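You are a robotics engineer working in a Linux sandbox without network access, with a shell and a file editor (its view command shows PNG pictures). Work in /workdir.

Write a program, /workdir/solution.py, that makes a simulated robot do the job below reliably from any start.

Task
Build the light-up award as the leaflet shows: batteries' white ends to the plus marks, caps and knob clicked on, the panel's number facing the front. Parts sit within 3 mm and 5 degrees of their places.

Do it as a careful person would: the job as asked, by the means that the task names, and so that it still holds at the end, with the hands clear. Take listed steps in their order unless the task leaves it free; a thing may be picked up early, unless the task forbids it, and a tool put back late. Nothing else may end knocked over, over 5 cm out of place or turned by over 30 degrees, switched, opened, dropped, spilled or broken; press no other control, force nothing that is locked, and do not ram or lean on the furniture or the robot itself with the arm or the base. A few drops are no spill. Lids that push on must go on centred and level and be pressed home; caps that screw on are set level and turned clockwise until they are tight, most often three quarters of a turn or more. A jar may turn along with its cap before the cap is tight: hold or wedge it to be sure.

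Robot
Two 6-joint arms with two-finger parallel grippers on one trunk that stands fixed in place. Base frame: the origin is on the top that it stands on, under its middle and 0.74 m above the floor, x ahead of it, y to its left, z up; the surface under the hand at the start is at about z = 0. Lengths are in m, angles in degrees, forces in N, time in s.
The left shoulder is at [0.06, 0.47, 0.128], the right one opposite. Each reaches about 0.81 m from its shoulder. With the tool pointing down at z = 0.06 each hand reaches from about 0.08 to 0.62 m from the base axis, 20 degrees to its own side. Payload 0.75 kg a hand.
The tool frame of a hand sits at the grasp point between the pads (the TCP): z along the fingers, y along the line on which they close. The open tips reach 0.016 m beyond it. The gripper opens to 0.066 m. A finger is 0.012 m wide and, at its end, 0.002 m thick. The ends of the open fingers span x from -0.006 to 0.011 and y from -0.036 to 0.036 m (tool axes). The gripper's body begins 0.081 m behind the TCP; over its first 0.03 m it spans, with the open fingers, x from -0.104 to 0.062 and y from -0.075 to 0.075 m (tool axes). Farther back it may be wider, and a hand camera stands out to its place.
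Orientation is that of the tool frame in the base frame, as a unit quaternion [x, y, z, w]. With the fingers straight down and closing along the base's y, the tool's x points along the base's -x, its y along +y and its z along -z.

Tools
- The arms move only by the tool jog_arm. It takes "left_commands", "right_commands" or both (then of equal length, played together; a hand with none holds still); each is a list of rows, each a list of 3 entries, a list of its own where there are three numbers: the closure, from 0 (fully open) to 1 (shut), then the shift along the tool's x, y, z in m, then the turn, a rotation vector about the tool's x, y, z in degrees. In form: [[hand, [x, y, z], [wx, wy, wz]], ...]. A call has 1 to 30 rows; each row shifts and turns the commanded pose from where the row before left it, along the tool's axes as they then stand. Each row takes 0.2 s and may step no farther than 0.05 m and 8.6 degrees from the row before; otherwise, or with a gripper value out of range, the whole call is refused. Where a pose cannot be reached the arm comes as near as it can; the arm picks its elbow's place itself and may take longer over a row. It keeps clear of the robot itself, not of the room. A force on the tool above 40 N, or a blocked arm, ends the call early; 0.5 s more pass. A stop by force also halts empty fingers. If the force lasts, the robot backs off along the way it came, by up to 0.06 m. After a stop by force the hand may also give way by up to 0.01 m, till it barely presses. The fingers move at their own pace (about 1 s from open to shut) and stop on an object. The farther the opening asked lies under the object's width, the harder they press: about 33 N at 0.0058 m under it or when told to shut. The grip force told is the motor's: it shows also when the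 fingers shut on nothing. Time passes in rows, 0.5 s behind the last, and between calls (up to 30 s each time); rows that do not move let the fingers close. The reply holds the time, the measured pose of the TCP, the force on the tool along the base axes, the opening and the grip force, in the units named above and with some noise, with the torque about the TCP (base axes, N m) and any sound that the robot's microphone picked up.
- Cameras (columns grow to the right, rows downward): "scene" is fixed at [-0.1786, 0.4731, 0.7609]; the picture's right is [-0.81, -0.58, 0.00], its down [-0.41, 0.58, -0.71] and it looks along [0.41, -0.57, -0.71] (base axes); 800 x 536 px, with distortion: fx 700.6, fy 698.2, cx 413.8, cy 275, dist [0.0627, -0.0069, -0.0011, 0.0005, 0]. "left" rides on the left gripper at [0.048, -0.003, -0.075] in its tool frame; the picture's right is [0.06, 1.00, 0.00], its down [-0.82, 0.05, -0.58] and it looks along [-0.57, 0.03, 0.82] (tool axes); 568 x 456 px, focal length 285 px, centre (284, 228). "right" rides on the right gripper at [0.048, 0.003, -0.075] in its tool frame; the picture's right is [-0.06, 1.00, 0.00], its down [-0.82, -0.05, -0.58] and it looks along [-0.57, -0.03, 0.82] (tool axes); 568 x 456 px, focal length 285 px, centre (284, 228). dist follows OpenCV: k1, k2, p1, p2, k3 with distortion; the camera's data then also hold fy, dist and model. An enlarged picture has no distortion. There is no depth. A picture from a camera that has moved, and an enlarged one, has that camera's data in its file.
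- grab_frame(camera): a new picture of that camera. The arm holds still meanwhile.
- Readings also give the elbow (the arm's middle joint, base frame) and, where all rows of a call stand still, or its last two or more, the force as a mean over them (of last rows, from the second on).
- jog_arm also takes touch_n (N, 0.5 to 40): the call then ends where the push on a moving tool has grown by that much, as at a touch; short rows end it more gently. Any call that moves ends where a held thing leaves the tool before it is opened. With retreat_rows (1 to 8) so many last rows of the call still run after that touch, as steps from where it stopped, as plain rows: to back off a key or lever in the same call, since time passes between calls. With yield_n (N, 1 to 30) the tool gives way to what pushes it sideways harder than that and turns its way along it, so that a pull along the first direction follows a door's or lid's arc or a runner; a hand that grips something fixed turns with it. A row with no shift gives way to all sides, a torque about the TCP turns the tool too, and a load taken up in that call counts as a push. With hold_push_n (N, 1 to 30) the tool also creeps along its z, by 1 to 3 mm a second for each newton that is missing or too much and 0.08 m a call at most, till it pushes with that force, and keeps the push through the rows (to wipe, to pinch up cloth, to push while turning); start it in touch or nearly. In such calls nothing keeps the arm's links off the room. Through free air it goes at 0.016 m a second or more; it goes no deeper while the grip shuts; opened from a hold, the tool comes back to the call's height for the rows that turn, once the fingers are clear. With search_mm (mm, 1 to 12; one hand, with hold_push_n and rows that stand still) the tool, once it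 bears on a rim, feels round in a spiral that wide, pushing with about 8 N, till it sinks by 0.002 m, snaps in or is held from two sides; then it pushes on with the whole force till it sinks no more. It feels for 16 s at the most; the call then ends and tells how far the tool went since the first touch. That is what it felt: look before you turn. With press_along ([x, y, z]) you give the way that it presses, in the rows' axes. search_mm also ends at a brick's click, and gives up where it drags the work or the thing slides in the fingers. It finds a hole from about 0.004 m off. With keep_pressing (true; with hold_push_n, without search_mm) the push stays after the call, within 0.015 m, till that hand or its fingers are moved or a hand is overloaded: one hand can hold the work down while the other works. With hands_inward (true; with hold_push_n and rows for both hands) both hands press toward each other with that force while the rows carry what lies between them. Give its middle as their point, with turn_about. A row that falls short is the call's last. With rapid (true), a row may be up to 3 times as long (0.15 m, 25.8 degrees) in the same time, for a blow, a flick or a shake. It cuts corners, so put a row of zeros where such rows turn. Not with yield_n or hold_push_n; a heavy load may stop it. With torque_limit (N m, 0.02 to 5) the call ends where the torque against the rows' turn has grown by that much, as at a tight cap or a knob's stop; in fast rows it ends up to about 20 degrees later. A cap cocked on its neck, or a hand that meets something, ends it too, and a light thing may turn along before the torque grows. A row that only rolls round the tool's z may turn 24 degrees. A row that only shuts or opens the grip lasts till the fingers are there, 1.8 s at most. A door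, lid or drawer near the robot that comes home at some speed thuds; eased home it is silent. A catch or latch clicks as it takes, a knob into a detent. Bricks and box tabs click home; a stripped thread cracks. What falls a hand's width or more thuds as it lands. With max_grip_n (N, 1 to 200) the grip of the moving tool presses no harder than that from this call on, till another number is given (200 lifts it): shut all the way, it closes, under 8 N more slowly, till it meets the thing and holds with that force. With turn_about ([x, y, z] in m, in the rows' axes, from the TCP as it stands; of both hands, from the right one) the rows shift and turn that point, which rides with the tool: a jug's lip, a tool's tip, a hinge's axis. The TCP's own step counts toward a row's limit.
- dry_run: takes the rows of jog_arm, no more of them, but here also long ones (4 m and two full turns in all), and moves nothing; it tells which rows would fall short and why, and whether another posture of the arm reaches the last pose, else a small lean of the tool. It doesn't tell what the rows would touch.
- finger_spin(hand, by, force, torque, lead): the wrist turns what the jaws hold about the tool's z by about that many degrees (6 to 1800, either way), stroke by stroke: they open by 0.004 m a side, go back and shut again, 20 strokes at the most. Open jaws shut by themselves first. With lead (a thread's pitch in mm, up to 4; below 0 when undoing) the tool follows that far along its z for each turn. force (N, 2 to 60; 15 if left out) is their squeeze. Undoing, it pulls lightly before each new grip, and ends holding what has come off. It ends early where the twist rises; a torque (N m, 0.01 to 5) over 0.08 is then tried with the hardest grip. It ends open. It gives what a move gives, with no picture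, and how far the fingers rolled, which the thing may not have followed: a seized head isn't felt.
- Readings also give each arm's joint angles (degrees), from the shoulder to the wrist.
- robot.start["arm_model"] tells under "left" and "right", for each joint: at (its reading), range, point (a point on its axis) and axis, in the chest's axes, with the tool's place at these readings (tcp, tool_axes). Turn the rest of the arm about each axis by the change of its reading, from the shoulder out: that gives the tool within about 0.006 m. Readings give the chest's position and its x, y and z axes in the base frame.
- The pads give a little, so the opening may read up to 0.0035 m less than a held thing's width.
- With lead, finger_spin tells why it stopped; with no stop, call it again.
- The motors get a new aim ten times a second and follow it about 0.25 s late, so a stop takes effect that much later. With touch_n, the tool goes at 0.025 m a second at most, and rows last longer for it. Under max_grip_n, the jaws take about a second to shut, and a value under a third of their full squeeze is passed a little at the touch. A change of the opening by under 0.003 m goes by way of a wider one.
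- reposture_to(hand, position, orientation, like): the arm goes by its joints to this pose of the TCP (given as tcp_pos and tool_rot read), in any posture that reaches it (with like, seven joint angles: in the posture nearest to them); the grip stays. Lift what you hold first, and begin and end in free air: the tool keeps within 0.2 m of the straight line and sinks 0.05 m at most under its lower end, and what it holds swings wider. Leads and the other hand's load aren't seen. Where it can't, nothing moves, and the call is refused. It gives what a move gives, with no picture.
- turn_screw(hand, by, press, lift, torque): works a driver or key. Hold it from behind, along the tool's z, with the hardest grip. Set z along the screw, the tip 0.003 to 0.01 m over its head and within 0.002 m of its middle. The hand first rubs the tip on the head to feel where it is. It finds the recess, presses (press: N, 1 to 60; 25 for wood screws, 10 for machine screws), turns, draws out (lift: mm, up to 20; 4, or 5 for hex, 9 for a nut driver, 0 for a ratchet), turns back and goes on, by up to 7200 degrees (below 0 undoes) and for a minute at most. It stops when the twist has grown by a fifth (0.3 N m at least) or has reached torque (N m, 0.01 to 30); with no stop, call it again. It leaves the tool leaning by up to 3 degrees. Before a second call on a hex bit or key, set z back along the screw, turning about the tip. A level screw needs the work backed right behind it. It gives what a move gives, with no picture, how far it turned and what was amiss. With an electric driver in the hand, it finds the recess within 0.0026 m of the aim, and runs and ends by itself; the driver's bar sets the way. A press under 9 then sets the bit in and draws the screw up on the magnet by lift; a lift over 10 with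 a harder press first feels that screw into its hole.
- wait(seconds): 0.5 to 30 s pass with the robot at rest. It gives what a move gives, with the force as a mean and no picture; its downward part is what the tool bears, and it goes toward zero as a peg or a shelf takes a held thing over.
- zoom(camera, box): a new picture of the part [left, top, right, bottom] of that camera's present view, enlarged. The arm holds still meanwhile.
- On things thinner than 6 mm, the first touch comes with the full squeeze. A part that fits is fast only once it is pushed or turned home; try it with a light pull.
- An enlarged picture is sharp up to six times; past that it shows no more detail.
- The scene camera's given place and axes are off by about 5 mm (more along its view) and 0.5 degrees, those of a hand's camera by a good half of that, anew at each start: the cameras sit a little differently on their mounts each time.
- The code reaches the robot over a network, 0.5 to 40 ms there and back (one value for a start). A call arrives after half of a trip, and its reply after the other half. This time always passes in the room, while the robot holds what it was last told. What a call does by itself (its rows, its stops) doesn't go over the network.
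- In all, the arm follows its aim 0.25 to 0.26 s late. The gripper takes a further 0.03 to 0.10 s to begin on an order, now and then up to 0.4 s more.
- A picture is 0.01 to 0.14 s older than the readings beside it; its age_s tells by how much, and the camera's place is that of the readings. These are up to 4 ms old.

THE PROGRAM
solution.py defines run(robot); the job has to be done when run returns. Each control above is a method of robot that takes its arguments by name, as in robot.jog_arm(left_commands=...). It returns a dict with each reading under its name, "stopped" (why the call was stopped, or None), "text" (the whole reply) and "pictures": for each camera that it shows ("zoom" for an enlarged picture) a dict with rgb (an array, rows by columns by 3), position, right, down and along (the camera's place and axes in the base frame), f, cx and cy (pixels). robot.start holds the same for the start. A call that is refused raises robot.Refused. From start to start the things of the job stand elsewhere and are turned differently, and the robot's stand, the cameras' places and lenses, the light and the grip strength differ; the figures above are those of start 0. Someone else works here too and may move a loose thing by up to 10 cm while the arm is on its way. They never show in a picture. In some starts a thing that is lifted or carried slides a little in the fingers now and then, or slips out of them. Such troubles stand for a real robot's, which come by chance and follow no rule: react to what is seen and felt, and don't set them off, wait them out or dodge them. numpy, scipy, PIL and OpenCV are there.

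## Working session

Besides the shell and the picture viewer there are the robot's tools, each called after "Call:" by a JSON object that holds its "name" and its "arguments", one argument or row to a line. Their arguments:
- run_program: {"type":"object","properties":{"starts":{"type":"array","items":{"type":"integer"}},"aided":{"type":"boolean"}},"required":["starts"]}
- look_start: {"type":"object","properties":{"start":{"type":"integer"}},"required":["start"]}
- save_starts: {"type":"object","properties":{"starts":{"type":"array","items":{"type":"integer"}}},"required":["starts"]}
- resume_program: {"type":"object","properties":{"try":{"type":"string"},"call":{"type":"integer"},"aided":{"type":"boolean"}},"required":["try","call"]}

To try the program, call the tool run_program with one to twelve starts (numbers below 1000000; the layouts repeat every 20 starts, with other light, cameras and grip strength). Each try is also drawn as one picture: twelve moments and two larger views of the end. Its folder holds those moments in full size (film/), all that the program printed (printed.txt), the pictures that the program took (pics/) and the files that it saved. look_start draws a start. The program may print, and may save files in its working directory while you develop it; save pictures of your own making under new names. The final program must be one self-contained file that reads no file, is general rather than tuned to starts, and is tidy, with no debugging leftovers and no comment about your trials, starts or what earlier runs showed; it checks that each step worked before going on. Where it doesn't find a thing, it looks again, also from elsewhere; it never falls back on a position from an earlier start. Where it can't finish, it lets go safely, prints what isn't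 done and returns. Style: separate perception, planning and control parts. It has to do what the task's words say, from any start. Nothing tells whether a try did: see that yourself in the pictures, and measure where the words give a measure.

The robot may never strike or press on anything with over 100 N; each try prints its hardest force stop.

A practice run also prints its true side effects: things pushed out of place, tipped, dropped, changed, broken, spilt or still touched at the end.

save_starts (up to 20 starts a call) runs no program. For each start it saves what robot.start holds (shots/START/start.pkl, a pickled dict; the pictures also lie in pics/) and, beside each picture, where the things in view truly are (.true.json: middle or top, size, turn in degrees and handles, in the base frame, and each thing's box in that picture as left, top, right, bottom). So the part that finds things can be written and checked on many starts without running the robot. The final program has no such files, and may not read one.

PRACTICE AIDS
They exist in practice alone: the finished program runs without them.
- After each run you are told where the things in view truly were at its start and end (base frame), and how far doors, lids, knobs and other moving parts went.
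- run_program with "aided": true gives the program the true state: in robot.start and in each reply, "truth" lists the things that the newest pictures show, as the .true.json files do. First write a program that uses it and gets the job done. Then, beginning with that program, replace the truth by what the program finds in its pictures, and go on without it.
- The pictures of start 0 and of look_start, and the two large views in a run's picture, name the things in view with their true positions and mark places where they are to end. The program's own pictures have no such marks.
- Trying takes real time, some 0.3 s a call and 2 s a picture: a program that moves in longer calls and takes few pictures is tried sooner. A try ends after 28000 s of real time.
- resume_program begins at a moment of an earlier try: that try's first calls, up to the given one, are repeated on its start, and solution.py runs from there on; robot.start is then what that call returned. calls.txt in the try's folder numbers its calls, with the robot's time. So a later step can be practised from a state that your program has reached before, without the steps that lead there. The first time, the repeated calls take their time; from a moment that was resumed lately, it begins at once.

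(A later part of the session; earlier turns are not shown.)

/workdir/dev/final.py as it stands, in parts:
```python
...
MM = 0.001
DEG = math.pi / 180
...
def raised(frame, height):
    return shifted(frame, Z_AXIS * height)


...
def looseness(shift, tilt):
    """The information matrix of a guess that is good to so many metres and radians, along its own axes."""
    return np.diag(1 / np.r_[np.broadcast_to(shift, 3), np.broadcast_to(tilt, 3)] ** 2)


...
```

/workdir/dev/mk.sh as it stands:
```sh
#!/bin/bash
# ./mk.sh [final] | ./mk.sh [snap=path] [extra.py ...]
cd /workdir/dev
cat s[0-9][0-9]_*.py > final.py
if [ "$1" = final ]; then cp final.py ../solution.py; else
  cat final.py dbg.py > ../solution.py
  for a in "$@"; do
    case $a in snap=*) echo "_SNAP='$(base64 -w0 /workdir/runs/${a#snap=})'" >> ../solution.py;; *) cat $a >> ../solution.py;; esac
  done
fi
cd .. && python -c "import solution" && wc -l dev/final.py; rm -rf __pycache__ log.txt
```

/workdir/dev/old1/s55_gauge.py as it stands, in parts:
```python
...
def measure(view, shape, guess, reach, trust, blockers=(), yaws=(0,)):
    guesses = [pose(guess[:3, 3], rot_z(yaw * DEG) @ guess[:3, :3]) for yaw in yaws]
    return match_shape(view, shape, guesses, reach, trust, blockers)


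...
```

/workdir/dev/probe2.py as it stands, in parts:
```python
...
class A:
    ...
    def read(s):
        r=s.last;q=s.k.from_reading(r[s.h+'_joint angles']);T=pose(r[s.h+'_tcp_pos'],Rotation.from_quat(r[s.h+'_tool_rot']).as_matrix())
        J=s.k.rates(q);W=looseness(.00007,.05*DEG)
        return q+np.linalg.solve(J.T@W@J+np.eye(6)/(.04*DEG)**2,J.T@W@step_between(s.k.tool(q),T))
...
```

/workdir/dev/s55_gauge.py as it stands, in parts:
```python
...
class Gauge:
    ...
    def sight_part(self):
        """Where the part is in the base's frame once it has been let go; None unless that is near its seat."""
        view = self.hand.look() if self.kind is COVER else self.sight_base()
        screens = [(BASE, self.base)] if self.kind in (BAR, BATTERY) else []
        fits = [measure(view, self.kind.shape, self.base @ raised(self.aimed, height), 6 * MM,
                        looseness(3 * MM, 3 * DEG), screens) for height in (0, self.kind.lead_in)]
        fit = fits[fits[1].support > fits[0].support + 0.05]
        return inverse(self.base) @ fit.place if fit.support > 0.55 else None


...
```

```bash
cd /workdir/dev; python3 - <<'E'
import re
s=open('s55_gauge.py').read()
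s=s.replace("""        fits = [measure(view, self.kind.shape, self.base @ raised(self.aimed, height), 6 * MM,
                        looseness(3 * MM, 3 * DEG), screens) for height in (0, self.kind.lead_in)]
        fit = fits[fits[1].support > fits[0].support + 0.05]
""","""        down, up = (measure(view, self.kind.shape, self.base @ raised(self.aimed, height), 6 * MM,
                            looseness(3 * MM, 3 * DEG), screens) for height in (0, self.kind.lead_in))
        fit = up if up.support > down.support + 0.05 else down
""")
open('s55_gauge.py','w').write(s)
E
./mk.sh; cat s40_hand.py
```

```text
2252 dev/final.py


# ======================================================================================================================
# Control: one soft arm with its gripper and camera
# ======================================================================================================================

class Setback(Exception):
    """A step did not go as planned; the job looks again and repeats it."""


def tolerance(shift, tilt, frame=AS_IT_IS):
    """Scales a pose error to shares of so many millimetres along a frame's axes, and so many degrees about them."""
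    limits = np.r_[np.broadcast_to(shift, 3) * MM, np.broadcast_to(tilt, 3) * DEG]
    return np.kron(np.eye(2), frame[:3, :3].T) / limits[:, None]


class Hand:
    """Moves an arm in true poses: it keeps track of the command and of the joints' friction."""

    PLAY = np.array([0.3, 2.1, 0.7, 0.4, 0.55, 0.4]) * DEG          # a turning joint trails its command by half of this
    SLACK = np.array([0.1, 0.8, 0.2, 0.12, 0.16, 0.12]) * DEG       # half of what a command surely has to make up
    SCATTER = np.array([0.04, 0.13, 0.1, 0.1, 0.12, 0.12]) * DEG    # a nudged joint sticks and slips by about this
    DROOP = np.array([0, 0.3, 0.2, 0, 0, 0]) * DEG
    STIFFNESS = np.array([90, 430, 400, 80, 73, 20])                # N m / rad
    SHOULDER_FRICTION = 1.7                                         # N m, as it shows in the force reading
    FINE_JOINTS = (0, 3, 4, 5)                                      # shoulder and elbow move in larger jerks
    TOUCH = 4.0                                                     # N
    ENTERED = 2.5 * MM                                              # a part so far below a rim is surely past it

    def __init__(self, robot, side):
        self.robot, self.side = robot, side
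        self.arm = Arm(side, robot.start)
        self.partner, self.snaps = None, 0
        self.take(robot.start)
        self.command, self.way, self.lost = self.reading.copy(), np.zeros(6), False
        self.closure = 0.0
        self.lens = View.of(robot.start['pictures'][side])
        self.given_mount = inverse(self.arm.tool(self.reading)) @ self.lens.camera
        self.arm.mount = self.given_mount.copy()
        self.held, self.hold = None, None       # the thing in the fingers, and its pose in the tool's frame
        self.grip, self.taken_at = None, None   # how it was taken, and where the tool then stood

    # ---- readings

    def take(self, reply):
        """Keeps a reply's readings; joints and pose, each rounded, together give finer joint angles."""
        tool = pose(reply[f'{self.side}_tcp_pos'], Rotation.from_quat(reply[f'{self.side}_tool_rot']).as_matrix())
        self.reading = self.arm.refined(self.arm.from_reading(reply[f'{self.side}_joint angles']), tool,
                                        looseness(0.07 * MM, 0.05 * DEG))
        self.width = reply[f'{self.side}_width']
        self.force = np.array(reply.get(f'{self.side}_mean force', reply[f'{self.side}_force']))

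    @property
    def joints(self):
        return self.reading + self.arm.offsets

    @property
    def tool(self):
        return self.arm.tool(self.joints)

    @property
    def bearing(self):
        """The force with which the tool bears down on something, beyond what the shoulder's friction explains."""
        lever = self.arm.rates(self.joints)[:3, 1]
        return (-lever @ self.force - self.SHOULDER_FRICTION) / max(abs(lever[2]), 0.1)

    def body(self):
        points, _, tool = self.arm.chain(self.joints)
        links = [(LINK, pose(start, turn_onto(Z_AXIS, end - start))) for start, end in (points[1:3], points[2:4])]
        return [(HAND, tool)] + fingers_at(tool, self.width) + links

    def load(self):
        return [(self.held.kind.shape, self.tool @ self.hold)] if self.held else []

    # ---- pictures

    def look(self, box=None):
        if box is None:
            picture = self.robot.grab_frame(camera=self.side)['pictures'][self.side]
        else:
            picture = self.robot.zoom(camera=self.side, box=box)['pictures']['zoom']
        self.reading = self.arm.refined(self.reading, camera_pose(picture) @ inverse(self.given_mount),
                                        looseness(0.01 * MM, 0.005 * DEG))
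        return HandView(picture, self.arm, self.reading, self.width)

    def look_at(self, points, margin):
        """A picture of some points and a margin around them, enlarged as far as they allow."""
        self.lens.camera, size = self.tool @ self.arm.mount, self.lens.size
        pixels, border = self.lens.project(points), margin / self.lens.pixel_size(points.mean(axis=0))
        low, high = np.clip([pixels.min(axis=0) - border, pixels.max(axis=0) + border], 0, size)
        share = max(((high - low) / size).max(), 1 / 6)
        if share > 0.85:
            return self.look()
        corner = np.clip((low + high - share * size) / 2, 0, (1 - share) * size)
        return self.look([int(value) for value in (*corner, *(corner + share * size))])

    def share_seen(self, tool, points, screens):
        """How many of some points the camera would show from a tool pose."""
        self.lens.camera = tool @ self.arm.mount
        hidden = self.lens.hidden(points, fingers_at(tool, self.width) + screens)
        return (self.lens.frames(self.lens.project(points), 12) & ~hidden).mean()

    # ---- moves

    def send(self, commands, rest=1, **options):
        """Plays a list of commanded postures as rows, then so many rows that stand still."""
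        rows, tool = [], self.arm.tool(self.command)
        for joints in commands:
            goal = self.arm.tool(joints)
            step = step_between(tool, goal)
            count = math.ceil(max(np.linalg.norm(step[:3]) / 0.045, np.linalg.norm(step[3:]) / (8.4 * DEG), 1e-6))
            for part in [blend(tool, goal, (index + 1) / count) for index in range(count)]:
                step = step_between(tool, part)
                rows.append([self.closure, step[:3].tolist(), (step[3:] / DEG).tolist()])
                tool = part
            self.command = joints
        rows += [[self.closure, [0, 0, 0], [0, 0, 0]]] * rest
        for first in range(0, len(rows), 30):
            reply = self.robot.jog_arm(**{f'{self.side}_commands': rows[first:first + 30]}, **options)
            self.take(reply)
            self.partner.take(reply)        # an arm that stands still creeps toward its command
            self.snaps += any(sound in str(reply.get('heard')) for sound in ('snap', 'click'))
            trouble = reply['stopped'] or next((text for name, text in reply.items() if 'out of reach' in name), None)
            if trouble:
                self.command, self.way, self.lost = self.reading.copy(), np.zeros(6), True
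                raise Setback(f'the {self.side} arm stopped: {trouble}')

    def follow(self, *legs):
        """Runs along lists of postures, pausing between them, each joint commanded ahead by what friction takes."""
        commands, before = [], self.joints
        for leg in legs:
            for joints in leg:
                self.way = np.where(np.abs(joints - before) > 0.05 * DEG, np.sign(joints - before), self.way)
                commands.append(joints - self.arm.offsets - self.DROOP + 0.45 * self.way * self.PLAY)
                before = joints
            commands.append(commands[-1])
        self.send(commands)
        if self.bearing < 2:
            self.command = self.command + (0.9 if self.lost else 0.2) * (self.joints - before)
            self.lost = False

    def slide(self, goal):
        path = straight_path(self.arm, self.joints, goal)
        if path is None:
            raise Setback(f'the {self.side} arm cannot reach its goal')
        self.follow(path)

    def rise(self, height):
        self.slide(raised(self.tool, height))

    def nudge(self, change):
        """Turns joints by small amounts. One that turns back is first taken through most of its friction; the others,
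        but for the shoulder, have the strain taken off, so that their friction holds them where they are."""
        way = np.where(np.abs(change) > 0.01 * DEG, np.sign(change), self.way * np.eye(6)[1])
        slack, self.way = (way - self.way) * self.SLACK, way
        self.send([self.command + change + slack], rest=2)

    def miss(self, goal, point, height=0.0):
        """How far a point on the tool is from standing a height above its place in a goal, and how each joint changes
        that. Above is meant along the shoulder's arc, so that the shoulder alone can bring it down on the goal."""
        rates, up = self.arm.rates(self.joints, point), np.eye(6)[2]
        slant = np.eye(6) - np.outer(rates[:, 1] / rates[2, 1] - up, up)
        return slant @ difference(self.tool, goal, point) + up * height, slant @ rates

    def height_over(self, goal, point):
        return -difference(self.tool, goal, point)[2]

    def correct(self, goal, point, scale, height=0.0, joints=range(6)):
        """Nudges as few of some joints as will do to bring the miss down."""
        error, rates = (scale @ value for value in self.miss(goal, point, height))
        sets = [np.isin(range(6), chosen) for count in range(1, 7) for chosen in itertools.combinations(joints, count)]
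        changes = [np.linalg.lstsq(rates * used, error, rcond=1e-6)[0] * used for used in sets]
        left = [np.sum((error - rates @ change) ** 2) + 0.5 * np.sum((rates * self.SCATTER * used) ** 2)
                for used, change in zip(sets, changes)]
        self.nudge(changes[np.argmin(left)])

    def home_in(self, goal, point, scale, height=0.0, joints=range(6)):
        for _ in range(3):
            if np.linalg.norm(scale @ self.miss(goal, point, height)[0]) > 1 and self.bearing < self.TOUCH:
                self.correct(goal, point, scale, height, joints)

    def aim(self, goal, point, scale, height):
        """Goes to a height above a goal, and corrects what it misses it by."""
        self.slide(raised(goal, height + 1 * MM))
        self.home_in(goal, point, scale, height)

    def sink(self, left):
        """Lowers the tool by the shoulder alone, by a safe share of the way that is left."""
        step = np.clip(0.6 * left, 1.5 * MM, 4 * MM) if self.bearing < 1.5 else 1 * MM
        self.nudge(np.eye(6)[1] * step / -self.arm.rates(self.joints)[2, 1])

    def sink_to(self, goal, point, height):
        """Sinks until the tool is no higher than that above a goal, or is held up; gives the height that it reached."""
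        for _ in range(15):
            if self.height_over(goal, point) > height and self.bearing < self.TOUCH:
                self.sink(self.height_over(goal, point) - height)
        return self.height_over(goal, point)

    def feel_in(self, goal, point, play, rounds=50):
        """Brings a held part into the opening that it meets at a goal. It sinks while it is lined up, is aimed anew
        while it is not, and never bears hard on the rim. False if it stays out."""
        for count in range(rounds):
            height = self.height_over(goal, point)
            if height < -self.ENTERED:
                return True
            allowed = 0.6 + 0.5 * count / rounds + max(height / self.ENTERED - 1, 0)
            if height < -0.6 * self.ENTERED or np.linalg.norm(play @ self.miss(goal, point)[0]) < allowed:
                if self.bearing > 1.4 * self.TOUCH:
                    break
                self.sink(height + self.ENTERED)
            elif self.bearing > self.TOUCH:
                self.ease_off()
            else:
                self.correct(goal, point, play, joints=self.FINE_JOINTS)
        return False

    def push_down(self, force, floor):
        """Moves the tool straight down until it bears with a force or something snaps, though not below a floor."""
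        snaps = self.snaps
        for _ in range(40):
            if self.bearing >= force or self.tool[2, 3] < floor or self.snaps > snaps:
                break
            rates = self.arm.rates(self.joints)
            if self.bearing < self.TOUCH:
                change = np.linalg.solve(rates, np.eye(6)[2] * -3 * MM)
            else:
                change = -rates[2] * min(force + 2 - self.bearing, 8) / self.STIFFNESS
            self.send([self.command + change], rest=2)
        self.ease_off()

    def ease_off(self):
        for _ in range(3):
            if self.bearing > self.TOUCH:
                self.send([self.command + self.arm.rates(self.joints)[2] * self.bearing / self.STIFFNESS], rest=2)

    # ---- the gripper

    def open_to(self, width):
        self.held = None
        self.closure = float(np.clip(1 - width / FULL_OPENING, 0, 1))
        self.send([], rest=2)

    def shut(self):
        self.closure = 1.0
        self.send([], rest=3)

    def still_holds(self):
        self.send([], rest=3)
        return self.width > 3 * MM
```

```bash
cd /workdir/dev; cat s50_crew.py; cat dbg.py; cat lg.sh
```

```text
# ======================================================================================================================
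# Control: both arms at the table, getting about and looking around
# ======================================================================================================================

class Crew:
    """The two hands: one works while the other waits to the side, or watches."""

    def __init__(self, robot, bench):
        self.bench = bench
        left, right = self.hands = [Hand(robot, side) for side in ('left', 'right')]
        left.partner, right.partner = right, left
        self.arms = [hand.arm for hand in self.hands]

    def nearest_first(self, point):
        return sorted(self.hands, key=lambda hand: np.linalg.norm(hand.arm.shoulder - point))

    def mover(self, hand, shunned=()):
        other = hand.partner
        obstacles = Obstacles(self.bench.solids(but=[hand.held, other.held]), [*other.body(), *other.load(), *shunned])
        return Mover(hand.arm, obstacles, hand.width, apply(hand.hold, hand.held.kind.skin) if hand.held else None)

    def try_going(self, hand, tool):
        goal = hand.arm.reach(tool, -2 * DEG)
        legs = goal is not None and self.mover(hand).route(hand.joints, goal)
        if legs:
            hand.follow(*legs)
        return bool(legs)

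    def go(self, hand, tool):
        if not self.try_going(hand, tool):
            self.park(hand.partner)
            self.park(hand)
            if not self.try_going(hand, tool):
                raise Setback(f'the {hand.side} arm finds no free way')

    def park(self, hand):
        place = pose([0.27, hand.arm.shoulder[1], 0.28], DOWN)
        if np.linalg.norm(difference(hand.tool, place)[:3]) > 0.04:
            self.try_going(hand, place)

    def tour(self, hand, tools, count=99):
        """Pictures from up to so many of some poses."""
        self.park(hand.partner)
        if not self.try_going(hand, raised(hand.tool, 0.03 if hand.tool[2, 3] < 0.1 else 0)):
            self.park(hand)
        hand.open_to(FULL_OPENING)
        return list(itertools.islice((hand.look() for tool in tools if self.try_going(hand, tool)), count))

    def view_from(self, hand, points, screens, *angles, shunned=()):
        """Takes a hand to a vantage from which nothing screens some points; False if there is none."""
        poses = vantage_poses(self.mover(hand, shunned), (points.min(axis=0) + points.max(axis=0)) / 2, *angles)
        clear = (tool for tool in poses if hand.share_seen(tool, points, screens) > 0.9)
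        return any(self.try_going(hand, tool) for tool in itertools.islice(clear, 8))


class Scout:
    """Calibrates the arms and finds the things."""

    LED_GLOW = 0.015
    BAR_RESTS = (AS_IT_IS, BAR_ON_ITS_SIDE, HALF_TURN @ BAR_ON_ITS_SIDE, BAR_UPSIDE_DOWN)       # the likeliest first

    def __init__(self, crew):
        self.crew, self.bench = crew, crew.bench
        self.chance = np.random.default_rng(0)

    def survey(self):
        for hand in self.crew.hands:
            self.crew.park(hand)
        tours = [self.crew.tour(hand, survey_poses(hand.arm)) for hand in self.crew.hands]
        for hand, views in zip(self.crew.hands, tours):
            self.bench.casts[hand.side] = colour_cast(views)
        calibration = self.calibrate_roughly(tours)
        views = tours[0] + tours[1]
        self.place_fixtures(views)
        for hand in self.crew.hands[::-1]:
            for count in (2, 5, 3, 3):
                if calibration.count(hand.arm) < 6 or count in (2, 5):
                    for view in self.look_over(hand, self.bench.base.place[:3, 3], count):
                        calibration.sight(view, calibration.base)
                        views.append(view)
                    calibration.solve()
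        self.bench.base.place = calibration.base
        self.place_fixtures(views)
        self.place_parts(self.bench.parts, Chart(self.bench, views))

    def look_over(self, hand, target, count):
        return self.crew.tour(hand, varied_poses(hand.arm, target, self.chance), count)

    def calibrate_roughly(self, tours):
        for _ in range(3):
            fits = [Chart(self.bench, views).find(BASE_KIND) for views in tours]
            if any(fits):
                break
            for hand, views in zip(self.crew.hands, tours):
                views += self.look_over(hand, self.chance.uniform([0.2, -0.15, 0], [0.4, 0.15, 0]), 4)
        else:
            raise Setback('the base is not to be seen')
        best = max(filter(None, fits), key=lambda fit: fit.support * fit.count)
        calibration = Calibration(self.crew.arms, best.place)
        for fit, views in zip(fits, tours):
            calibration.fingers[views[0].arm] = sight_fingers(views)
            for view in views:
                calibration.sight(view, (fit or best).place)
        calibration.solve()
        self.bench.base.place = calibration.base
        return calibration

    def place_fixtures(self, views):
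        for view in views:
            view.repose()
        self.bench.leaflet.place = None
        for thing in (self.bench.leaflet, *self.bench.of_kind(PANEL)):
            self.place(thing, Chart(self.bench, views))

    def place(self, thing, chart):
        taken = [other.place for other in self.bench.of_kind(thing.kind) if other is not thing and other.sure]
        fit = chart.find(SOUGHT_AS.get(thing.kind, thing.kind), taken)
        thing.sure = fit is not None
        if fit:
            thing.place = self.bench.grounded(thing.kind, fit.place)
        if thing.kind is PANEL:
            self.bench.stand.place = thing.place

    def place_parts(self, parts, chart):
        for thing in parts:
            self.place(thing, chart)
        for thing in parts:
            if thing.kind is BAR and thing.sure:
                self.find_leds(thing, chart.best_views(ROD, thing.place, 5))

    def search(self, thing):
        """Looks for a part around where it was last seen, then all over the table."""
        if thing.place is not None:
            last = thing.place[:3, 3]
            views = self.look_over(self.crew.nearest_first(last)[0], last, 4)
            self.place_parts([thing], Chart(self.bench, views, (last[:2] - 0.2, last[:2] + 0.2), least_merit=0.18))
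        if not thing.sure:
            views = []
            for hand in self.crew.hands:
                aside = self.chance.uniform([-0.03, -0.04, 0], [0.03, 0.04, 0.03])
                views += self.crew.tour(hand, [shifted(tool, aside) for tool in survey_poses(hand.arm)])
            self.place_parts([thing], Chart(self.bench, views))
        if not thing.sure:
            raise Setback(f'the {thing.kind.name} is not to be seen')

    def find_leds(self, bar, views):
        """Finds out which way up the bar lies: by the face that shows its LEDs, or else by those that show none."""
        glows, bar.sure = np.full(len(self.BAR_RESTS), math.nan), False
        for view in itertools.chain(views, self.looks_around(bar)):
            fit = measure(view, ROD.shape, bar.place, 12 * MM, looseness([0.01, 0.01, 0.003], 1 * DEG))
            if fit.support > 0.5:
                glows = np.fmax(glows, [led_glow(view, fit.place @ rest) for rest in self.BAR_RESTS])
            if (glows > self.LED_GLOW).any():
                break
        likeliest = np.where(np.isnan(glows), self.LED_GLOW, glows).argmax()
        bar.place, bar.sure = bar.place @ self.BAR_RESTS[likeliest], True

    def looks_around(self, bar):
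        """Close pictures of the bar's top and of both its sides, as far as a hand can get them."""
        points, across = apply(bar.place, BAR.skin), heading(bar.place[:3, 0])
        for side, dips in ((0, (45, 55, 35)), (180, (45, 55, 35)), (90, (80, 70))):
            azimuths = across + (side + np.array([0, -20, 20, -35, 35])) * DEG
            for hand in self.crew.nearest_first(bar.place[:3, 3]):
                self.crew.park(hand.partner)
                if self.crew.view_from(hand, points, self.bench.placed(but=[bar]), azimuths, np.array(dips) * DEG,
                                       (0.2, 0.27)):
                    yield hand.look_at(points, 0.025)
                    break


# ---- development wrapper (not part of the final program)
import pickle,os,time,json,base64
np.set_printoptions(precision=2,suppress=True,linewidth=200)
_log=open('log.txt','w',buffering=1);_S=dict(calls=0,pic=0,job=None)
def L(*a): print('[%d]'%_S['calls'],*a,file=_log)
class _R:
    def __init__(s,r): s.r=r;s.start=r.start;s.Refused=r.Refused
    def __getattr__(s,n):
        def f(**k):
            _S['calls']+=1;rep=getattr(s.r,n)(**k)
            new=set(rep)-_S.setdefault('keys',set(rep));_S['keys']|=new
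            for x in new:
                if 'times' not in x and 'allow' not in x: L('NEWKEY',x,str(rep[x])[:200])
            if rep['stopped']: L('STOPPED',rep['stopped'])
            for x in rep:
                if 'sound' in x or 'heard' in x: L('SOUND',rep[x])
            _S['truth']=rep.get('truth')
            return rep
        return f
def _wrap(o,name,after=None,before=None):
    g=o is None;f=globals()[name] if g else getattr(o,name)
    def w(*a,**k):
        if before: before(*a,**k)
        r=f(*a,**k)
        if after: after(r,*a,**k)
        return r
    globals().__setitem__(name,w) if g else setattr(o,name,w)
def _name(shape): return 'rod' if shape is ROD.shape else next((k.name.split()[-1] for k in ORDER+(BASE_KIND,STAND,LEAFLET) if k.shape is shape),'pin%d'%PIN_SHAPES.index(shape) if shape in PIN_SHAPES else '?')
def _fit(fit,view,shape,guess,reach,trust,blockers=(),*a,**k):
    _S['pic']+=1;d=difference(guess,fit.place)
    L('  fit#%d %s sup %.2f n %d d'%(_S['pic'],_name(shape),fit.support,fit.count),np.r_[d[:3]/MM,d[3:]/DEG].round(1),'sd',(fit.spread()[:3]/MM))
    im=view.rgb[...,::-1].copy()
    for u in EdgeSamples(view,shape,fit.place,blockers).pixels: cv2.circle(im,tuple((u*16).round().astype(int).tolist()),12,(0,255,0),-1,cv2.LINE_AA,4)
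    os.makedirs('fits',exist_ok=True);cv2.imwrite('fits/%03d.jpg'%_S['pic'],im)
    pickle.dump(dict(png=cv2.imencode('.png',view.rgb)[1],camera=view.camera,focal=view.focal,centre=view.centre,tool=getattr(view,'tool',None),opening=getattr(view,'opening',None),source=view.source,shape=_name(shape),guess=guess,place=fit.place,trust=trust,reach=reach,
        blockers=[(_name(s) if _name(s)!='?' else 'hand' if s is HAND else 'link' if s is LINK else 'f1' if s is FINGERS[1] else 'f-1',p) for s,p in blockers]),open('fits/%03d.pkl'%_S['pic'],'wb'))
_wrap(None,'measure',_fit)
def _sent(r,h,*a,**k):
    x=''
    if h.held: x=' part %s'%(apply(inverse(_S['gauge'].base if _S.get('gauge') and _S['gauge'].hand is h else _S['job'].bench.base.place),(h.tool@h.hold)[:3,3])/MM).round(1)
    L('   ',h.side[0],_S.get('what',''),(h.tool[:3,3]/MM).round(1),'b %.1f w %.1f'%(h.bearing,h.width/MM)+x);_S.setdefault('hist',[]).append((_S['calls'],h.side,_S.get('what'),h.command.copy(),h.reading.copy(),h.force,h.bearing))
_wrap(Hand,'send',_sent)
for _n in('follow','correct','sink','ease_off','push_down','open_to','shut','still_holds'): _wrap(Hand,_n,before=lambda *a,_n=_n,**k:_S.update(what=_n))
_U=np.r_[[MM]*3,[DEG]*3]
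_wrap(Hand,'aim',lambda r,h,g,p,t,height=0,**k:L('  aimed',h.miss(g,p,height)[0]/_U))
_wrap(Hand,'feel_in',lambda r,h,g,p,*a:L('FEEL',r,_S['calls']-_S['c0'],h.miss(g,p)[0]/_U),lambda *a:_S.update(c0=_S['calls']))
_wrap(Builder,'approach',lambda r,b,h,g,a:L('APPROACH',r,'left %.1f'%((h.height_over(g.entry(),g.foot())+g.kind.lead_in)/MM)))
_wrap(Builder,'press',before=lambda *a:L('PRESS'))
_wrap(Builder,'set_down',before=lambda *a:L('SETDOWN'))
_wrap(Onlooker,'watch',lambda r,g,*a:L('  SEEN',step_between(g.seat,r.place)/_U))
_wrap(None,'led_glow',lambda r,*a:r==r and L('  glow %.3f'%r))
_wrap(Gauge,'__init__',lambda r,g,*a:_S.update(gauge=g))
def _rel(r,g,*a,**k):
    p=inverse(g.base)@g.hand.tool@g.hand.hold;L('  REL',(p[:3,3]/MM).round(2),(turn_vector(p[:3,:3]@rot_z(-round(heading(p[:3,0])/math.pi)*math.pi))/DEG).round(1))
_wrap(Gauge,'sight_base',lambda r,g:g.hand.held and _rel(r,g))
_wrap(None,'weigh_up',lambda r,h:L('  hold',(h.hold[:3,3]/MM),'up',h.hold[:2,2]/DEG))
for _c in(Gauge,Onlooker): _wrap(_c,'sight_part',lambda r,g:L('CHECK',g.kind.name,None if r is None else difference(g.aimed,r,g.kind.middle)/_U))
_wrap(Builder,'pick',before=lambda b,h,t,p:L('PICK',t.kind.name,h.side,'final' if p.final else 'STOP','tilt %.0f cost %.1f'%(angle_between((p.start@p.grip.tool)[:3,2],-Z_AXIS)/DEG,p.cost),t.place[:3,3]/MM))
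_wrap(Scout,'search',lambda r,s,t:L('FOUND',t.kind.name,t.place[:3,3]/MM),lambda s,t:L('SEARCH',t.kind.name))
_wrap(Calibration,'solve',lambda r,c:L('cal',len(c.sightings),'rms %.2f'%np.sqrt((c.errors(c.unknowns)[27:]**2).mean()),c.base[:3,3]/MM))
_wrap(Scout,'survey',lambda r,s:[L('at',t.kind.name,None if t.place is None else (t.place[:3,3]/MM).round()) for t in [s.bench.leaflet]+s.bench.parts])
_wrap(Setback,'__init__',lambda r,s,*a:L('SETBACK',*a))
def _snap(b,kind,seat):
    L('INSTALL',kind.name,seat[:3,3]/MM,'cpu %.0f'%time.process_time());B=b.bench;_S['gauge']=None
    pickle.dump(dict(calls=_S['calls'],casts=B.casts,things=[(t.place,t.seat,t.sure) for t in [B.base,B.leaflet,B.stand]+B.parts],start=_S['start'],
        hands=[(h.arm.offsets,h.arm.mount,{k:getattr(h,k) for k in('reading','command','way','lost','closure','given_mount','width','force')}) for h in b.crew.hands]),open('snap_%d.pkl'%_S['calls'],'wb'))
_wrap(Builder,'advance',before=_snap)
_init=Builder.__init__
def _restore(b,robot):
    path=robot.start['time']>1
    if path: d=pickle.loads(base64.b64decode(_SNAP));robot.start=d['start']
    _S['start']={k:v for k,v in robot.start.items() if k!='truth'}
    _init(b,robot);_S['job']=b
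    if path:
        B=b.bench;B.casts=d['casts'];_S['calls']=d['calls']
        for t,(p,s,*u) in zip([B.base,B.leaflet,B.stand]+B.parts,d['things']): t.place,t.seat,t.sure=p,s,(u+[p is not None])[0]
        b.find_kit=lambda:True;adv=b.advance
        b.advance=lambda k,s:any(t.seat is not None and np.linalg.norm(t.seat[:3,3]-s[:3,3])<.01 for t in B.of_kind(k)) or adv(k,s)
        for h,(o,m,x) in zip(b.crew.hands,d['hands']): h.arm.offsets,h.arm.mount=o,m;h.__dict__.update(x)
Builder.__init__=_restore
_run=run
def run(robot):
    try: _run(_R(robot))
    except Exception:
        import traceback;L(traceback.format_exc());print(traceback.format_exc()[-400:])
    pickle.dump(_S.get('hist'),open('hist.pkl','wb'))
    L('END calls',_S['calls'])
    L('END cpu %.0f'%time.process_time())
#!/bin/bash
# lg.sh run [from to] : brief log ; with from/to the full one
f=$(ls -d /workdir/runs/$1*/ | head -1)log.txt
if [ -n "$2" ]; then awk -F'[][]' -v a=$2 -v b=$3 '$2>=a && $2<=b' $f | cut -c1-140; else grep -E 'SETBACK|STOPPED|SEARCH|FOUND|PICK|FEEL|APPROACH|CHECK|PRESS|SETDOWN|END|Error|SOUND|File' $f | cut -c1-130; fi
```

```bash
cd /workdir/dev; ls ../runs | tail -8; for r in ../runs/023*; do echo == $r; grep -E 'SETBACK|STOPPED|SEARCH|FOUND|PICK|FEEL|APPROACH|CHECK|PRESS|SETDOWN|END|Error|SOUND|glow' $r/log.txt | cut -c1-130; done
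```

```text
019_start103
020_start103
021_start0
022_start103
023_start120
023_start121
023_start126
023_start128
== ../runs/023_start120
[85]   glow 0.002
[85]   glow 0.061
[87] PICK LED bar right final tilt 0 cost 0.4 [340.92 -14.79  15.  ]
[111] FEEL True 6 [ 0.31  0.    4.57  0.06  0.06 -0.28]
[115] APPROACH True left 1.2
TypeError: list indices must be integers or slices, not numpy.bool
[118] END calls 118
[118] END cpu 26
== ../runs/023_start121
[82]   glow 0.038
[82] PICK LED bar left final tilt 20 cost 1.9 [279.85 211.15  15.  ]
[119] FEEL True 12 [-0.58  0.35  3.09  0.14  0.09 -0.12]
[124] APPROACH True left 0.9
TypeError: list indices must be integers or slices, not numpy.bool
[127] END calls 127
[127] END cpu 25
== ../runs/023_start126
[81]   glow 0.002
[81]   glow 0.002
[81]   glow 0.001
[81]   glow 0.002
[81]   glow 0.001
[81]   glow 0.000
[81]   glow 0.001
[81]   glow 0.003
[81]   glow 0.003
[81]   glow 0.003
[85]   glow 0.000
[85]   glow 0.001
[87]   glow 0.006
[87] PICK LED bar left STOP tilt 10 cost 0.6 [571.31 211.81   7.  ]
[97] SETDOWN
[110] SEARCH LED bar
[121]   glow 0.027
[121] FOUND LED bar [309.35 189.21  15.  ]
[121] PICK LED bar left final tilt 20 cost 2.4 [309.35 189.21  15.  ]
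[160] FEEL True 15 [ 0.43  0.    4.9  -0.35 -0.68  0.18]
[165] APPROACH True left 1.4
TypeError: list indices must be integers or slices, not numpy.bool
[168] END calls 168
[168] END cpu 27
== ../runs/023_start128
[81]   glow 0.000
[81]   glow 0.000
[81]   glow 0.000
[83]   glow 0.000
[83]   glow 0.002
[86]   glow 0.000
[86]   glow 0.156
[86] PICK LED bar left STOP tilt 0 cost 0.3 [190.91 236.48   7.  ]
[97] SETDOWN
[109] SEARCH LED bar
[120]   glow 0.050
[120] FOUND LED bar [301.34 283.32  15.  ]
[120] PICK LED bar left final tilt 0 cost 0.4 [301.34 283.32  15.  ]
[147] FEEL True 5 [ 0.22  0.63  3.6  -0.08 -0.21 -0.12]
[152] APPROACH True left -0.4
TypeError: list indices must be integers or slices, not numpy.bool
[155] END calls 155
[155] END cpu 26
```

Call:
{"name": "run_program", "arguments": {
  "starts": [126,120]
}}

```text
start 126: the program ran to its end; ended at 853 s after 507 calls; force stops 0; side effects: none; picture: runs/024_start126/film.png
truly, at the start (base frame, m): led bar middle [0.574, 0.209, 0.007], turned 77.0 degrees; slotted cover middle [0.432, -0.386, 0.034], turned 139.0 degrees; engraved panel middle [0.492, 0.15, 0.082], turned -90.0 degrees; teal battery middle [0.263, -0.087, 0.022], turned 162.0 degrees; teal battery middle [0.397, 0.174, 0.022], turned -139.0 degrees; dome cap middle [0.277, -0.164, 0.022], turned 89.0 degrees; dome cap middle [0.292, -0.34, 0.022], turned -90.0 degrees; dimmer knob middle [0.292, -0.41, 0.023], turned -90.0 degrees; light base middle [0.357, -0.1, 0.038], turned -90.0 degrees; light kit board middle [0.377, -0.1, 0.019], turned -90.0 degrees; light-up award leaflet middle [0.661, -0.088, 0.133], turned -92.0 degrees
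truly, at the end (base frame, m): led bar middle [0.375, -0.101, 0.029], turned 90.0 degrees; slotted cover middle [0.358, -0.1, 0.054], turned -90.0 degrees; engraved panel middle [0.376, -0.1, 0.104], turned -90.0 degrees; teal battery middle [0.339, -0.073, 0.032], turned -90.0 degrees; dome cap middle [0.375, -0.019, 0.058], turned -23.0 degrees; dome cap middle [0.375, -0.181, 0.058], turned 168.0 degrees; dimmer knob middle [0.329, -0.182, 0.06], turned -50.0 degrees
While fitting the cap, the right arm stopped: stopped in row 8 (right hand): the held thing left the tool; the commanded pose is now the measured one.
The award is built.

start 120: the program ran to its end; ended at 790 s after 465 calls; force stops 0; side effects: none; picture: runs/024_start120/film.png
truly, at the start (base frame, m): led bar middle [0.349, -0.019, 0.023], turned -111.0 degrees; slotted cover middle [0.308, -0.314, 0.033], turned 93.0 degrees; engraved panel middle [0.392, 0.25, 0.082], turned -90.0 degrees; teal battery middle [0.351, 0.218, 0.022], turned -109.0 degrees; teal battery middle [0.253, 0.266, 0.022], turned 111.0 degrees; dome cap middle [0.199, -0.165, 0.022], turned 152.0 degrees; dome cap middle [0.192, -0.24, 0.022], turned -90.0 degrees; dimmer knob middle [0.206, -0.292, 0.023], turned -56.0 degrees; light base middle [0.257, 0.0, 0.038], turned -90.0 degrees; light kit board middle [0.277, 0.0, 0.019], turned -90.0 degrees; light-up award leaflet middle [0.569, -0.022, 0.133], turned -92.0 degrees
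truly, at the end (base frame, m): led bar middle [0.276, 0.0, 0.029], turned -90.0 degrees; slotted cover middle [0.258, 0.001, 0.054], turned -90.0 degrees; engraved panel middle [0.277, 0.001, 0.104], turned -90.0 degrees; teal battery middle [0.24, 0.028, 0.032], turned -90.0 degrees; dome cap middle [0.276, 0.082, 0.058], turned 6.0 degrees; dome cap middle [0.276, -0.08, 0.058], turned -26.0 degrees; dimmer knob middle [0.23, -0.08, 0.06], turned -37.0 degrees
While fitting the knob, it is no longer where it was seen.
The award is built.
```

View /workdir/runs/024_start126/film.png

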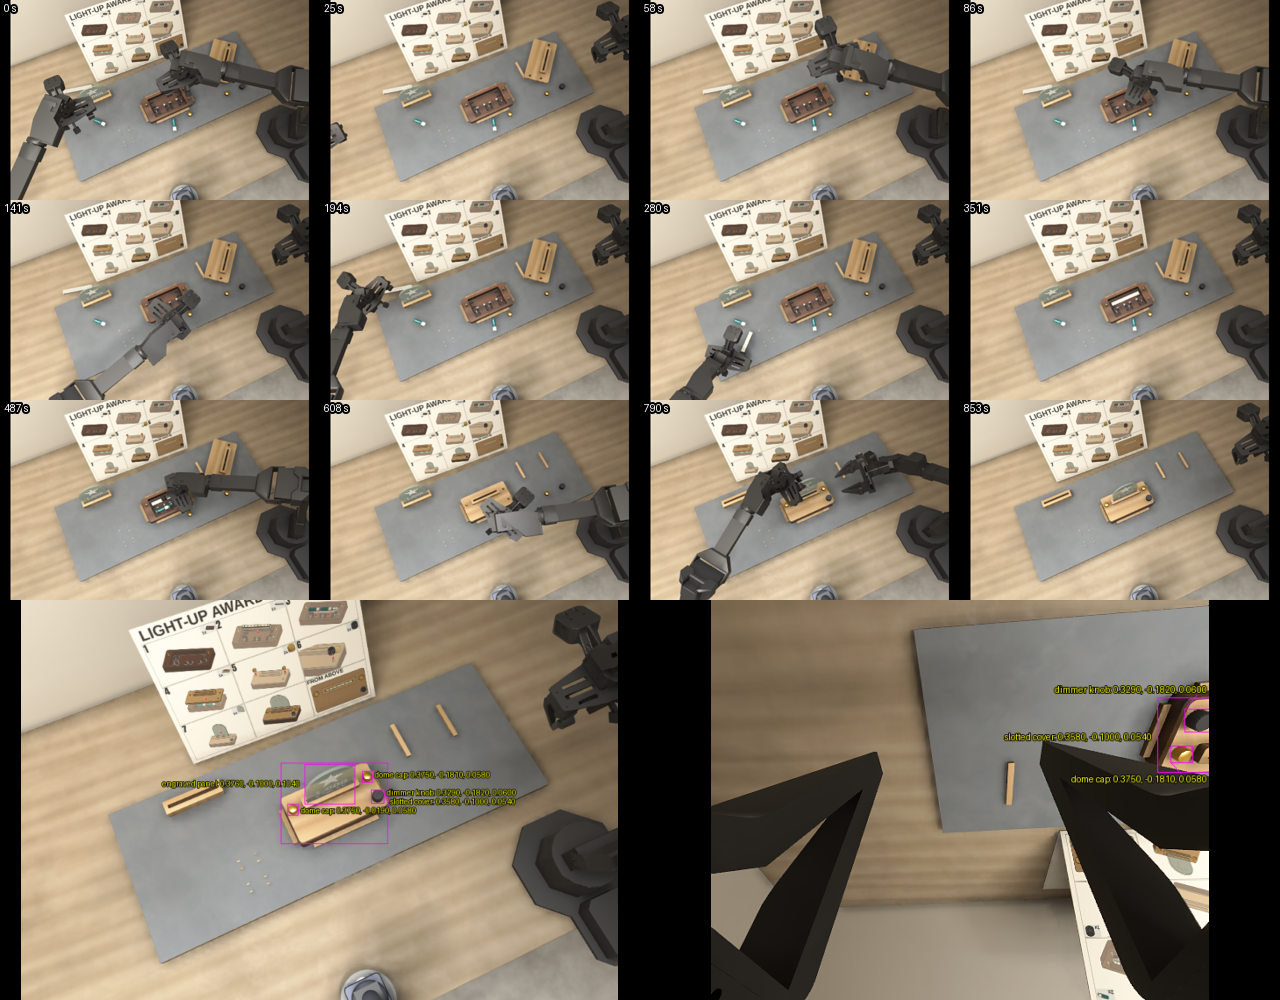

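```bash
cd /workdir/dev; ./lg.sh 024_start126; echo; ./lg.sh 024_start120
```

```text
[87] PICK LED bar left STOP tilt 10 cost 0.6 [571.43 212.09   7.  ]
[98] SETDOWN
[110] SEARCH LED bar
[121] FOUND LED bar [305.77 191.18  15.  ]
[121] PICK LED bar left final tilt 20 cost 2.4 [305.77 191.18  15.  ]
[165] FEEL True 13 [-0.24 -0.02  3.71  0.34 -0.03  0.08]
[170] APPROACH True left 1.8
[173] CHECK LED bar [-0.19 -0.27  0.46  0.36 -0.85 -0.09]
[175] PICK battery right final tilt 0 cost 0.3 [271.7  -86.17  22.25]
[201] FEEL True 5 [-0.23 -0.35  3.31 -0.17 -0.03  0.05]
[205] SOUND snap
[206] APPROACH True left -0.1
[209] CHECK battery [ 0.15 -0.01 -0.49 -0.08 -0.46 -0.23]
[211] PICK battery left STOP tilt 10 cost 2.9 [405.18 175.16  22.25]
[223] SETDOWN
[235] PICK battery right final tilt 0 cost 0.4 [ 259.89 -100.68   21.12]
[265] FEEL True 5 [-0.3   0.13  2.56 -0.23  0.2   0.29]
[270] SOUND snap
[271] APPROACH True left 0.0
[274] CHECK battery [ 0.02  0.07 -0.33  0.04  0.05 -0.32]
[278] PICK cover right final tilt 0 cost 0.1 [ 441.07 -385.58   21.34]
[304] FEEL True 3 [ 0.28  0.23  2.62 -0.3   0.39 -0.21]
[313] APPROACH True left -0.8
[316] CHECK cover [ 0.6   0.41 -0.81  0.41  0.02  0.15]
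[316] PICK cap right final tilt 0 cost 0.3 [ 284.93 -164.33   15.  ]
[327] STOPPED stopped in row 8 (right hand): the held thing left the tool; the commanded pose is now the measured one
[327] SETBACK the right arm stopped: stopped in row 8 (right hand): the held thing left the tool; the commanded pose is now the me
[329] SEARCH cap
[339] FOUND cap [ 285.86 -169.31   15.  ]
[339] PICK cap right final tilt 0 cost 0.3 [ 285.86 -169.31   15.  ]
[372] FEEL True 7 [-0.26 -0.52  4.85 -0.31 -0.05  5.75]
[375] SOUND snap
[377] APPROACH True left 0.7
[380] CHECK cap [ 0.02 -0.17 -0.88  0.19  0.15 -0.21]
[380] PICK cap right final tilt 0 cost 0.1 [ 301.3  -339.78   15.  ]
[406] FEEL True 4 [-0.36 -0.04  3.18  0.05  0.23  0.37]
[409] SOUND snap
[410] APPROACH True left 0.1
[413] CHECK cap [ 0.12 -0.03 -0.94  0.07 -0.17 -0.17]
[413] PICK knob right final tilt 0 cost 0.1 [ 300.51 -409.93   15.  ]
[441] FEEL True 10 [ -0.01  -0.4    2.71  -0.44   0.37 -11.58]
[443] SOUND snap
[443] APPROACH True left 0.8
[446] CHECK knob [-0.63 -0.09  1.3   0.85 -0.3  -0.23]
[447] PICK panel left final tilt 35 cost 3.4 [500.75 150.91  15.  ]
[480] FEEL True 8 [-0.05 -0.22  2.65  0.44 -0.11 -0.14]
[493] APPROACH True left 0.6
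[496] CHECK panel [ 1.73 -0.51  1.13  0.35  1.63 -0.22]
[501] CHECK panel [-1.32 -2.62  1.54 -0.3   0.41 -0.66]
[504] CHECK panel [ 0.12 -0.12  0.9   0.55 -0.15 -0.14]
[507] END calls 507
[507] END cpu 48

[87] PICK LED bar right final tilt 0 cost 0.4 [340.88 -15.11  15.  ]
[112] FEEL True 6 [-0.31  0.48  3.49  0.15 -0.01  0.15]
[118] APPROACH True left 1.1
[121] CHECK LED bar [ 0.7   0.82 -0.43 -0.03 -0.05 -0.13]
[123] PICK battery left final tilt 0 cost 0.7 [242.67 269.9   22.25]
[148] FEEL True 5 [ 0.48 -0.55  3.53 -0.33 -0.42  0.11]
[152] SOUND snap
[153] APPROACH True left 0.2
[156] CHECK battery [ 0.37  0.17  0.24  1.18 -0.31 -0.16]
[156] PICK battery left STOP tilt 20 cost 4.6 [344.01 220.45  22.25]
[166] SETDOWN
[177] PICK battery right final tilt 0 cost 0.4 [145.06   1.89  20.81]
[208] FEEL True 11 [ 0.32  0.24  3.51  0.12 -0.2  -0.22]
[212] SOUND snap
[213] APPROACH True left 0.2
[216] CHECK battery [ 0.15 -0.   -0.19 -0.71 -0.5   0.14]
[219] PICK cover right final tilt 4 cost 0.1 [ 303.7  -311.46   20.03]
[250] FEEL True 6 [ 0.11 -0.54  4.83 -0.21  0.31  0.04]
[259] APPROACH True left -0.7
[262] CHECK cover [ 0.85  1.   -0.65  0.28  0.04 -0.01]
[262] PICK cap right final tilt 10 cost 0.6 [ 193.51 -164.59   15.  ]
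[315] FEEL True 25 [ 0.25  1.61  3.34  0.77 -0.15 -0.78]
[319] SOUND snap
[322] APPROACH True left -0.2
[325] CHECK cap [-0.39 -2.39 -0.8  -0.17 -0.08  0.15]
[325] PICK cap right final tilt 0 cost 0.2 [ 186.78 -238.21   15.  ]
[349] FEEL True 5 [ -0.18   0.18   3.66  -0.18   0.06 -13.37]
[353] SOUND snap
[354] APPROACH True left -0.7
[357] CHECK cap [-0.14  0.16 -0.9  -0.6  -0.02  0.1 ]
[357] PICK knob right final tilt 0 cost 0.1 [ 200.22 -289.62   15.  ]
[360] SETBACK it is no longer where it was seen
[360] SEARCH knob
[372] FOUND knob [ 176.54 -361.54   15.  ]
[372] PICK knob right final tilt 0 cost 0.2 [ 176.54 -361.54   15.  ]
[403] FEEL True 5 [ 0.29  0.54  2.78  0.12 -0.04 -1.24]
[406] SOUND snap
[406] APPROACH True left 0.8
[409] CHECK knob [-0.35 -0.75  0.9   0.4  -0.04  0.17]
[411] PICK panel left final tilt 0 cost 0.1 [384.58 252.78  15.  ]
[444] FEEL True 9 [ 0.15 -0.52  2.56 -0.09  0.24 -0.02]
[455] APPROACH True left 0.2
[458] CHECK panel [ 0.82 -0.6   0.63 -0.22  0.23 -0.29]
[461] CHECK panel [ 0.76 -0.63  0.67 -0.11  0.19 -0.27]
[465] END calls 465
[465] END cpu 49
```

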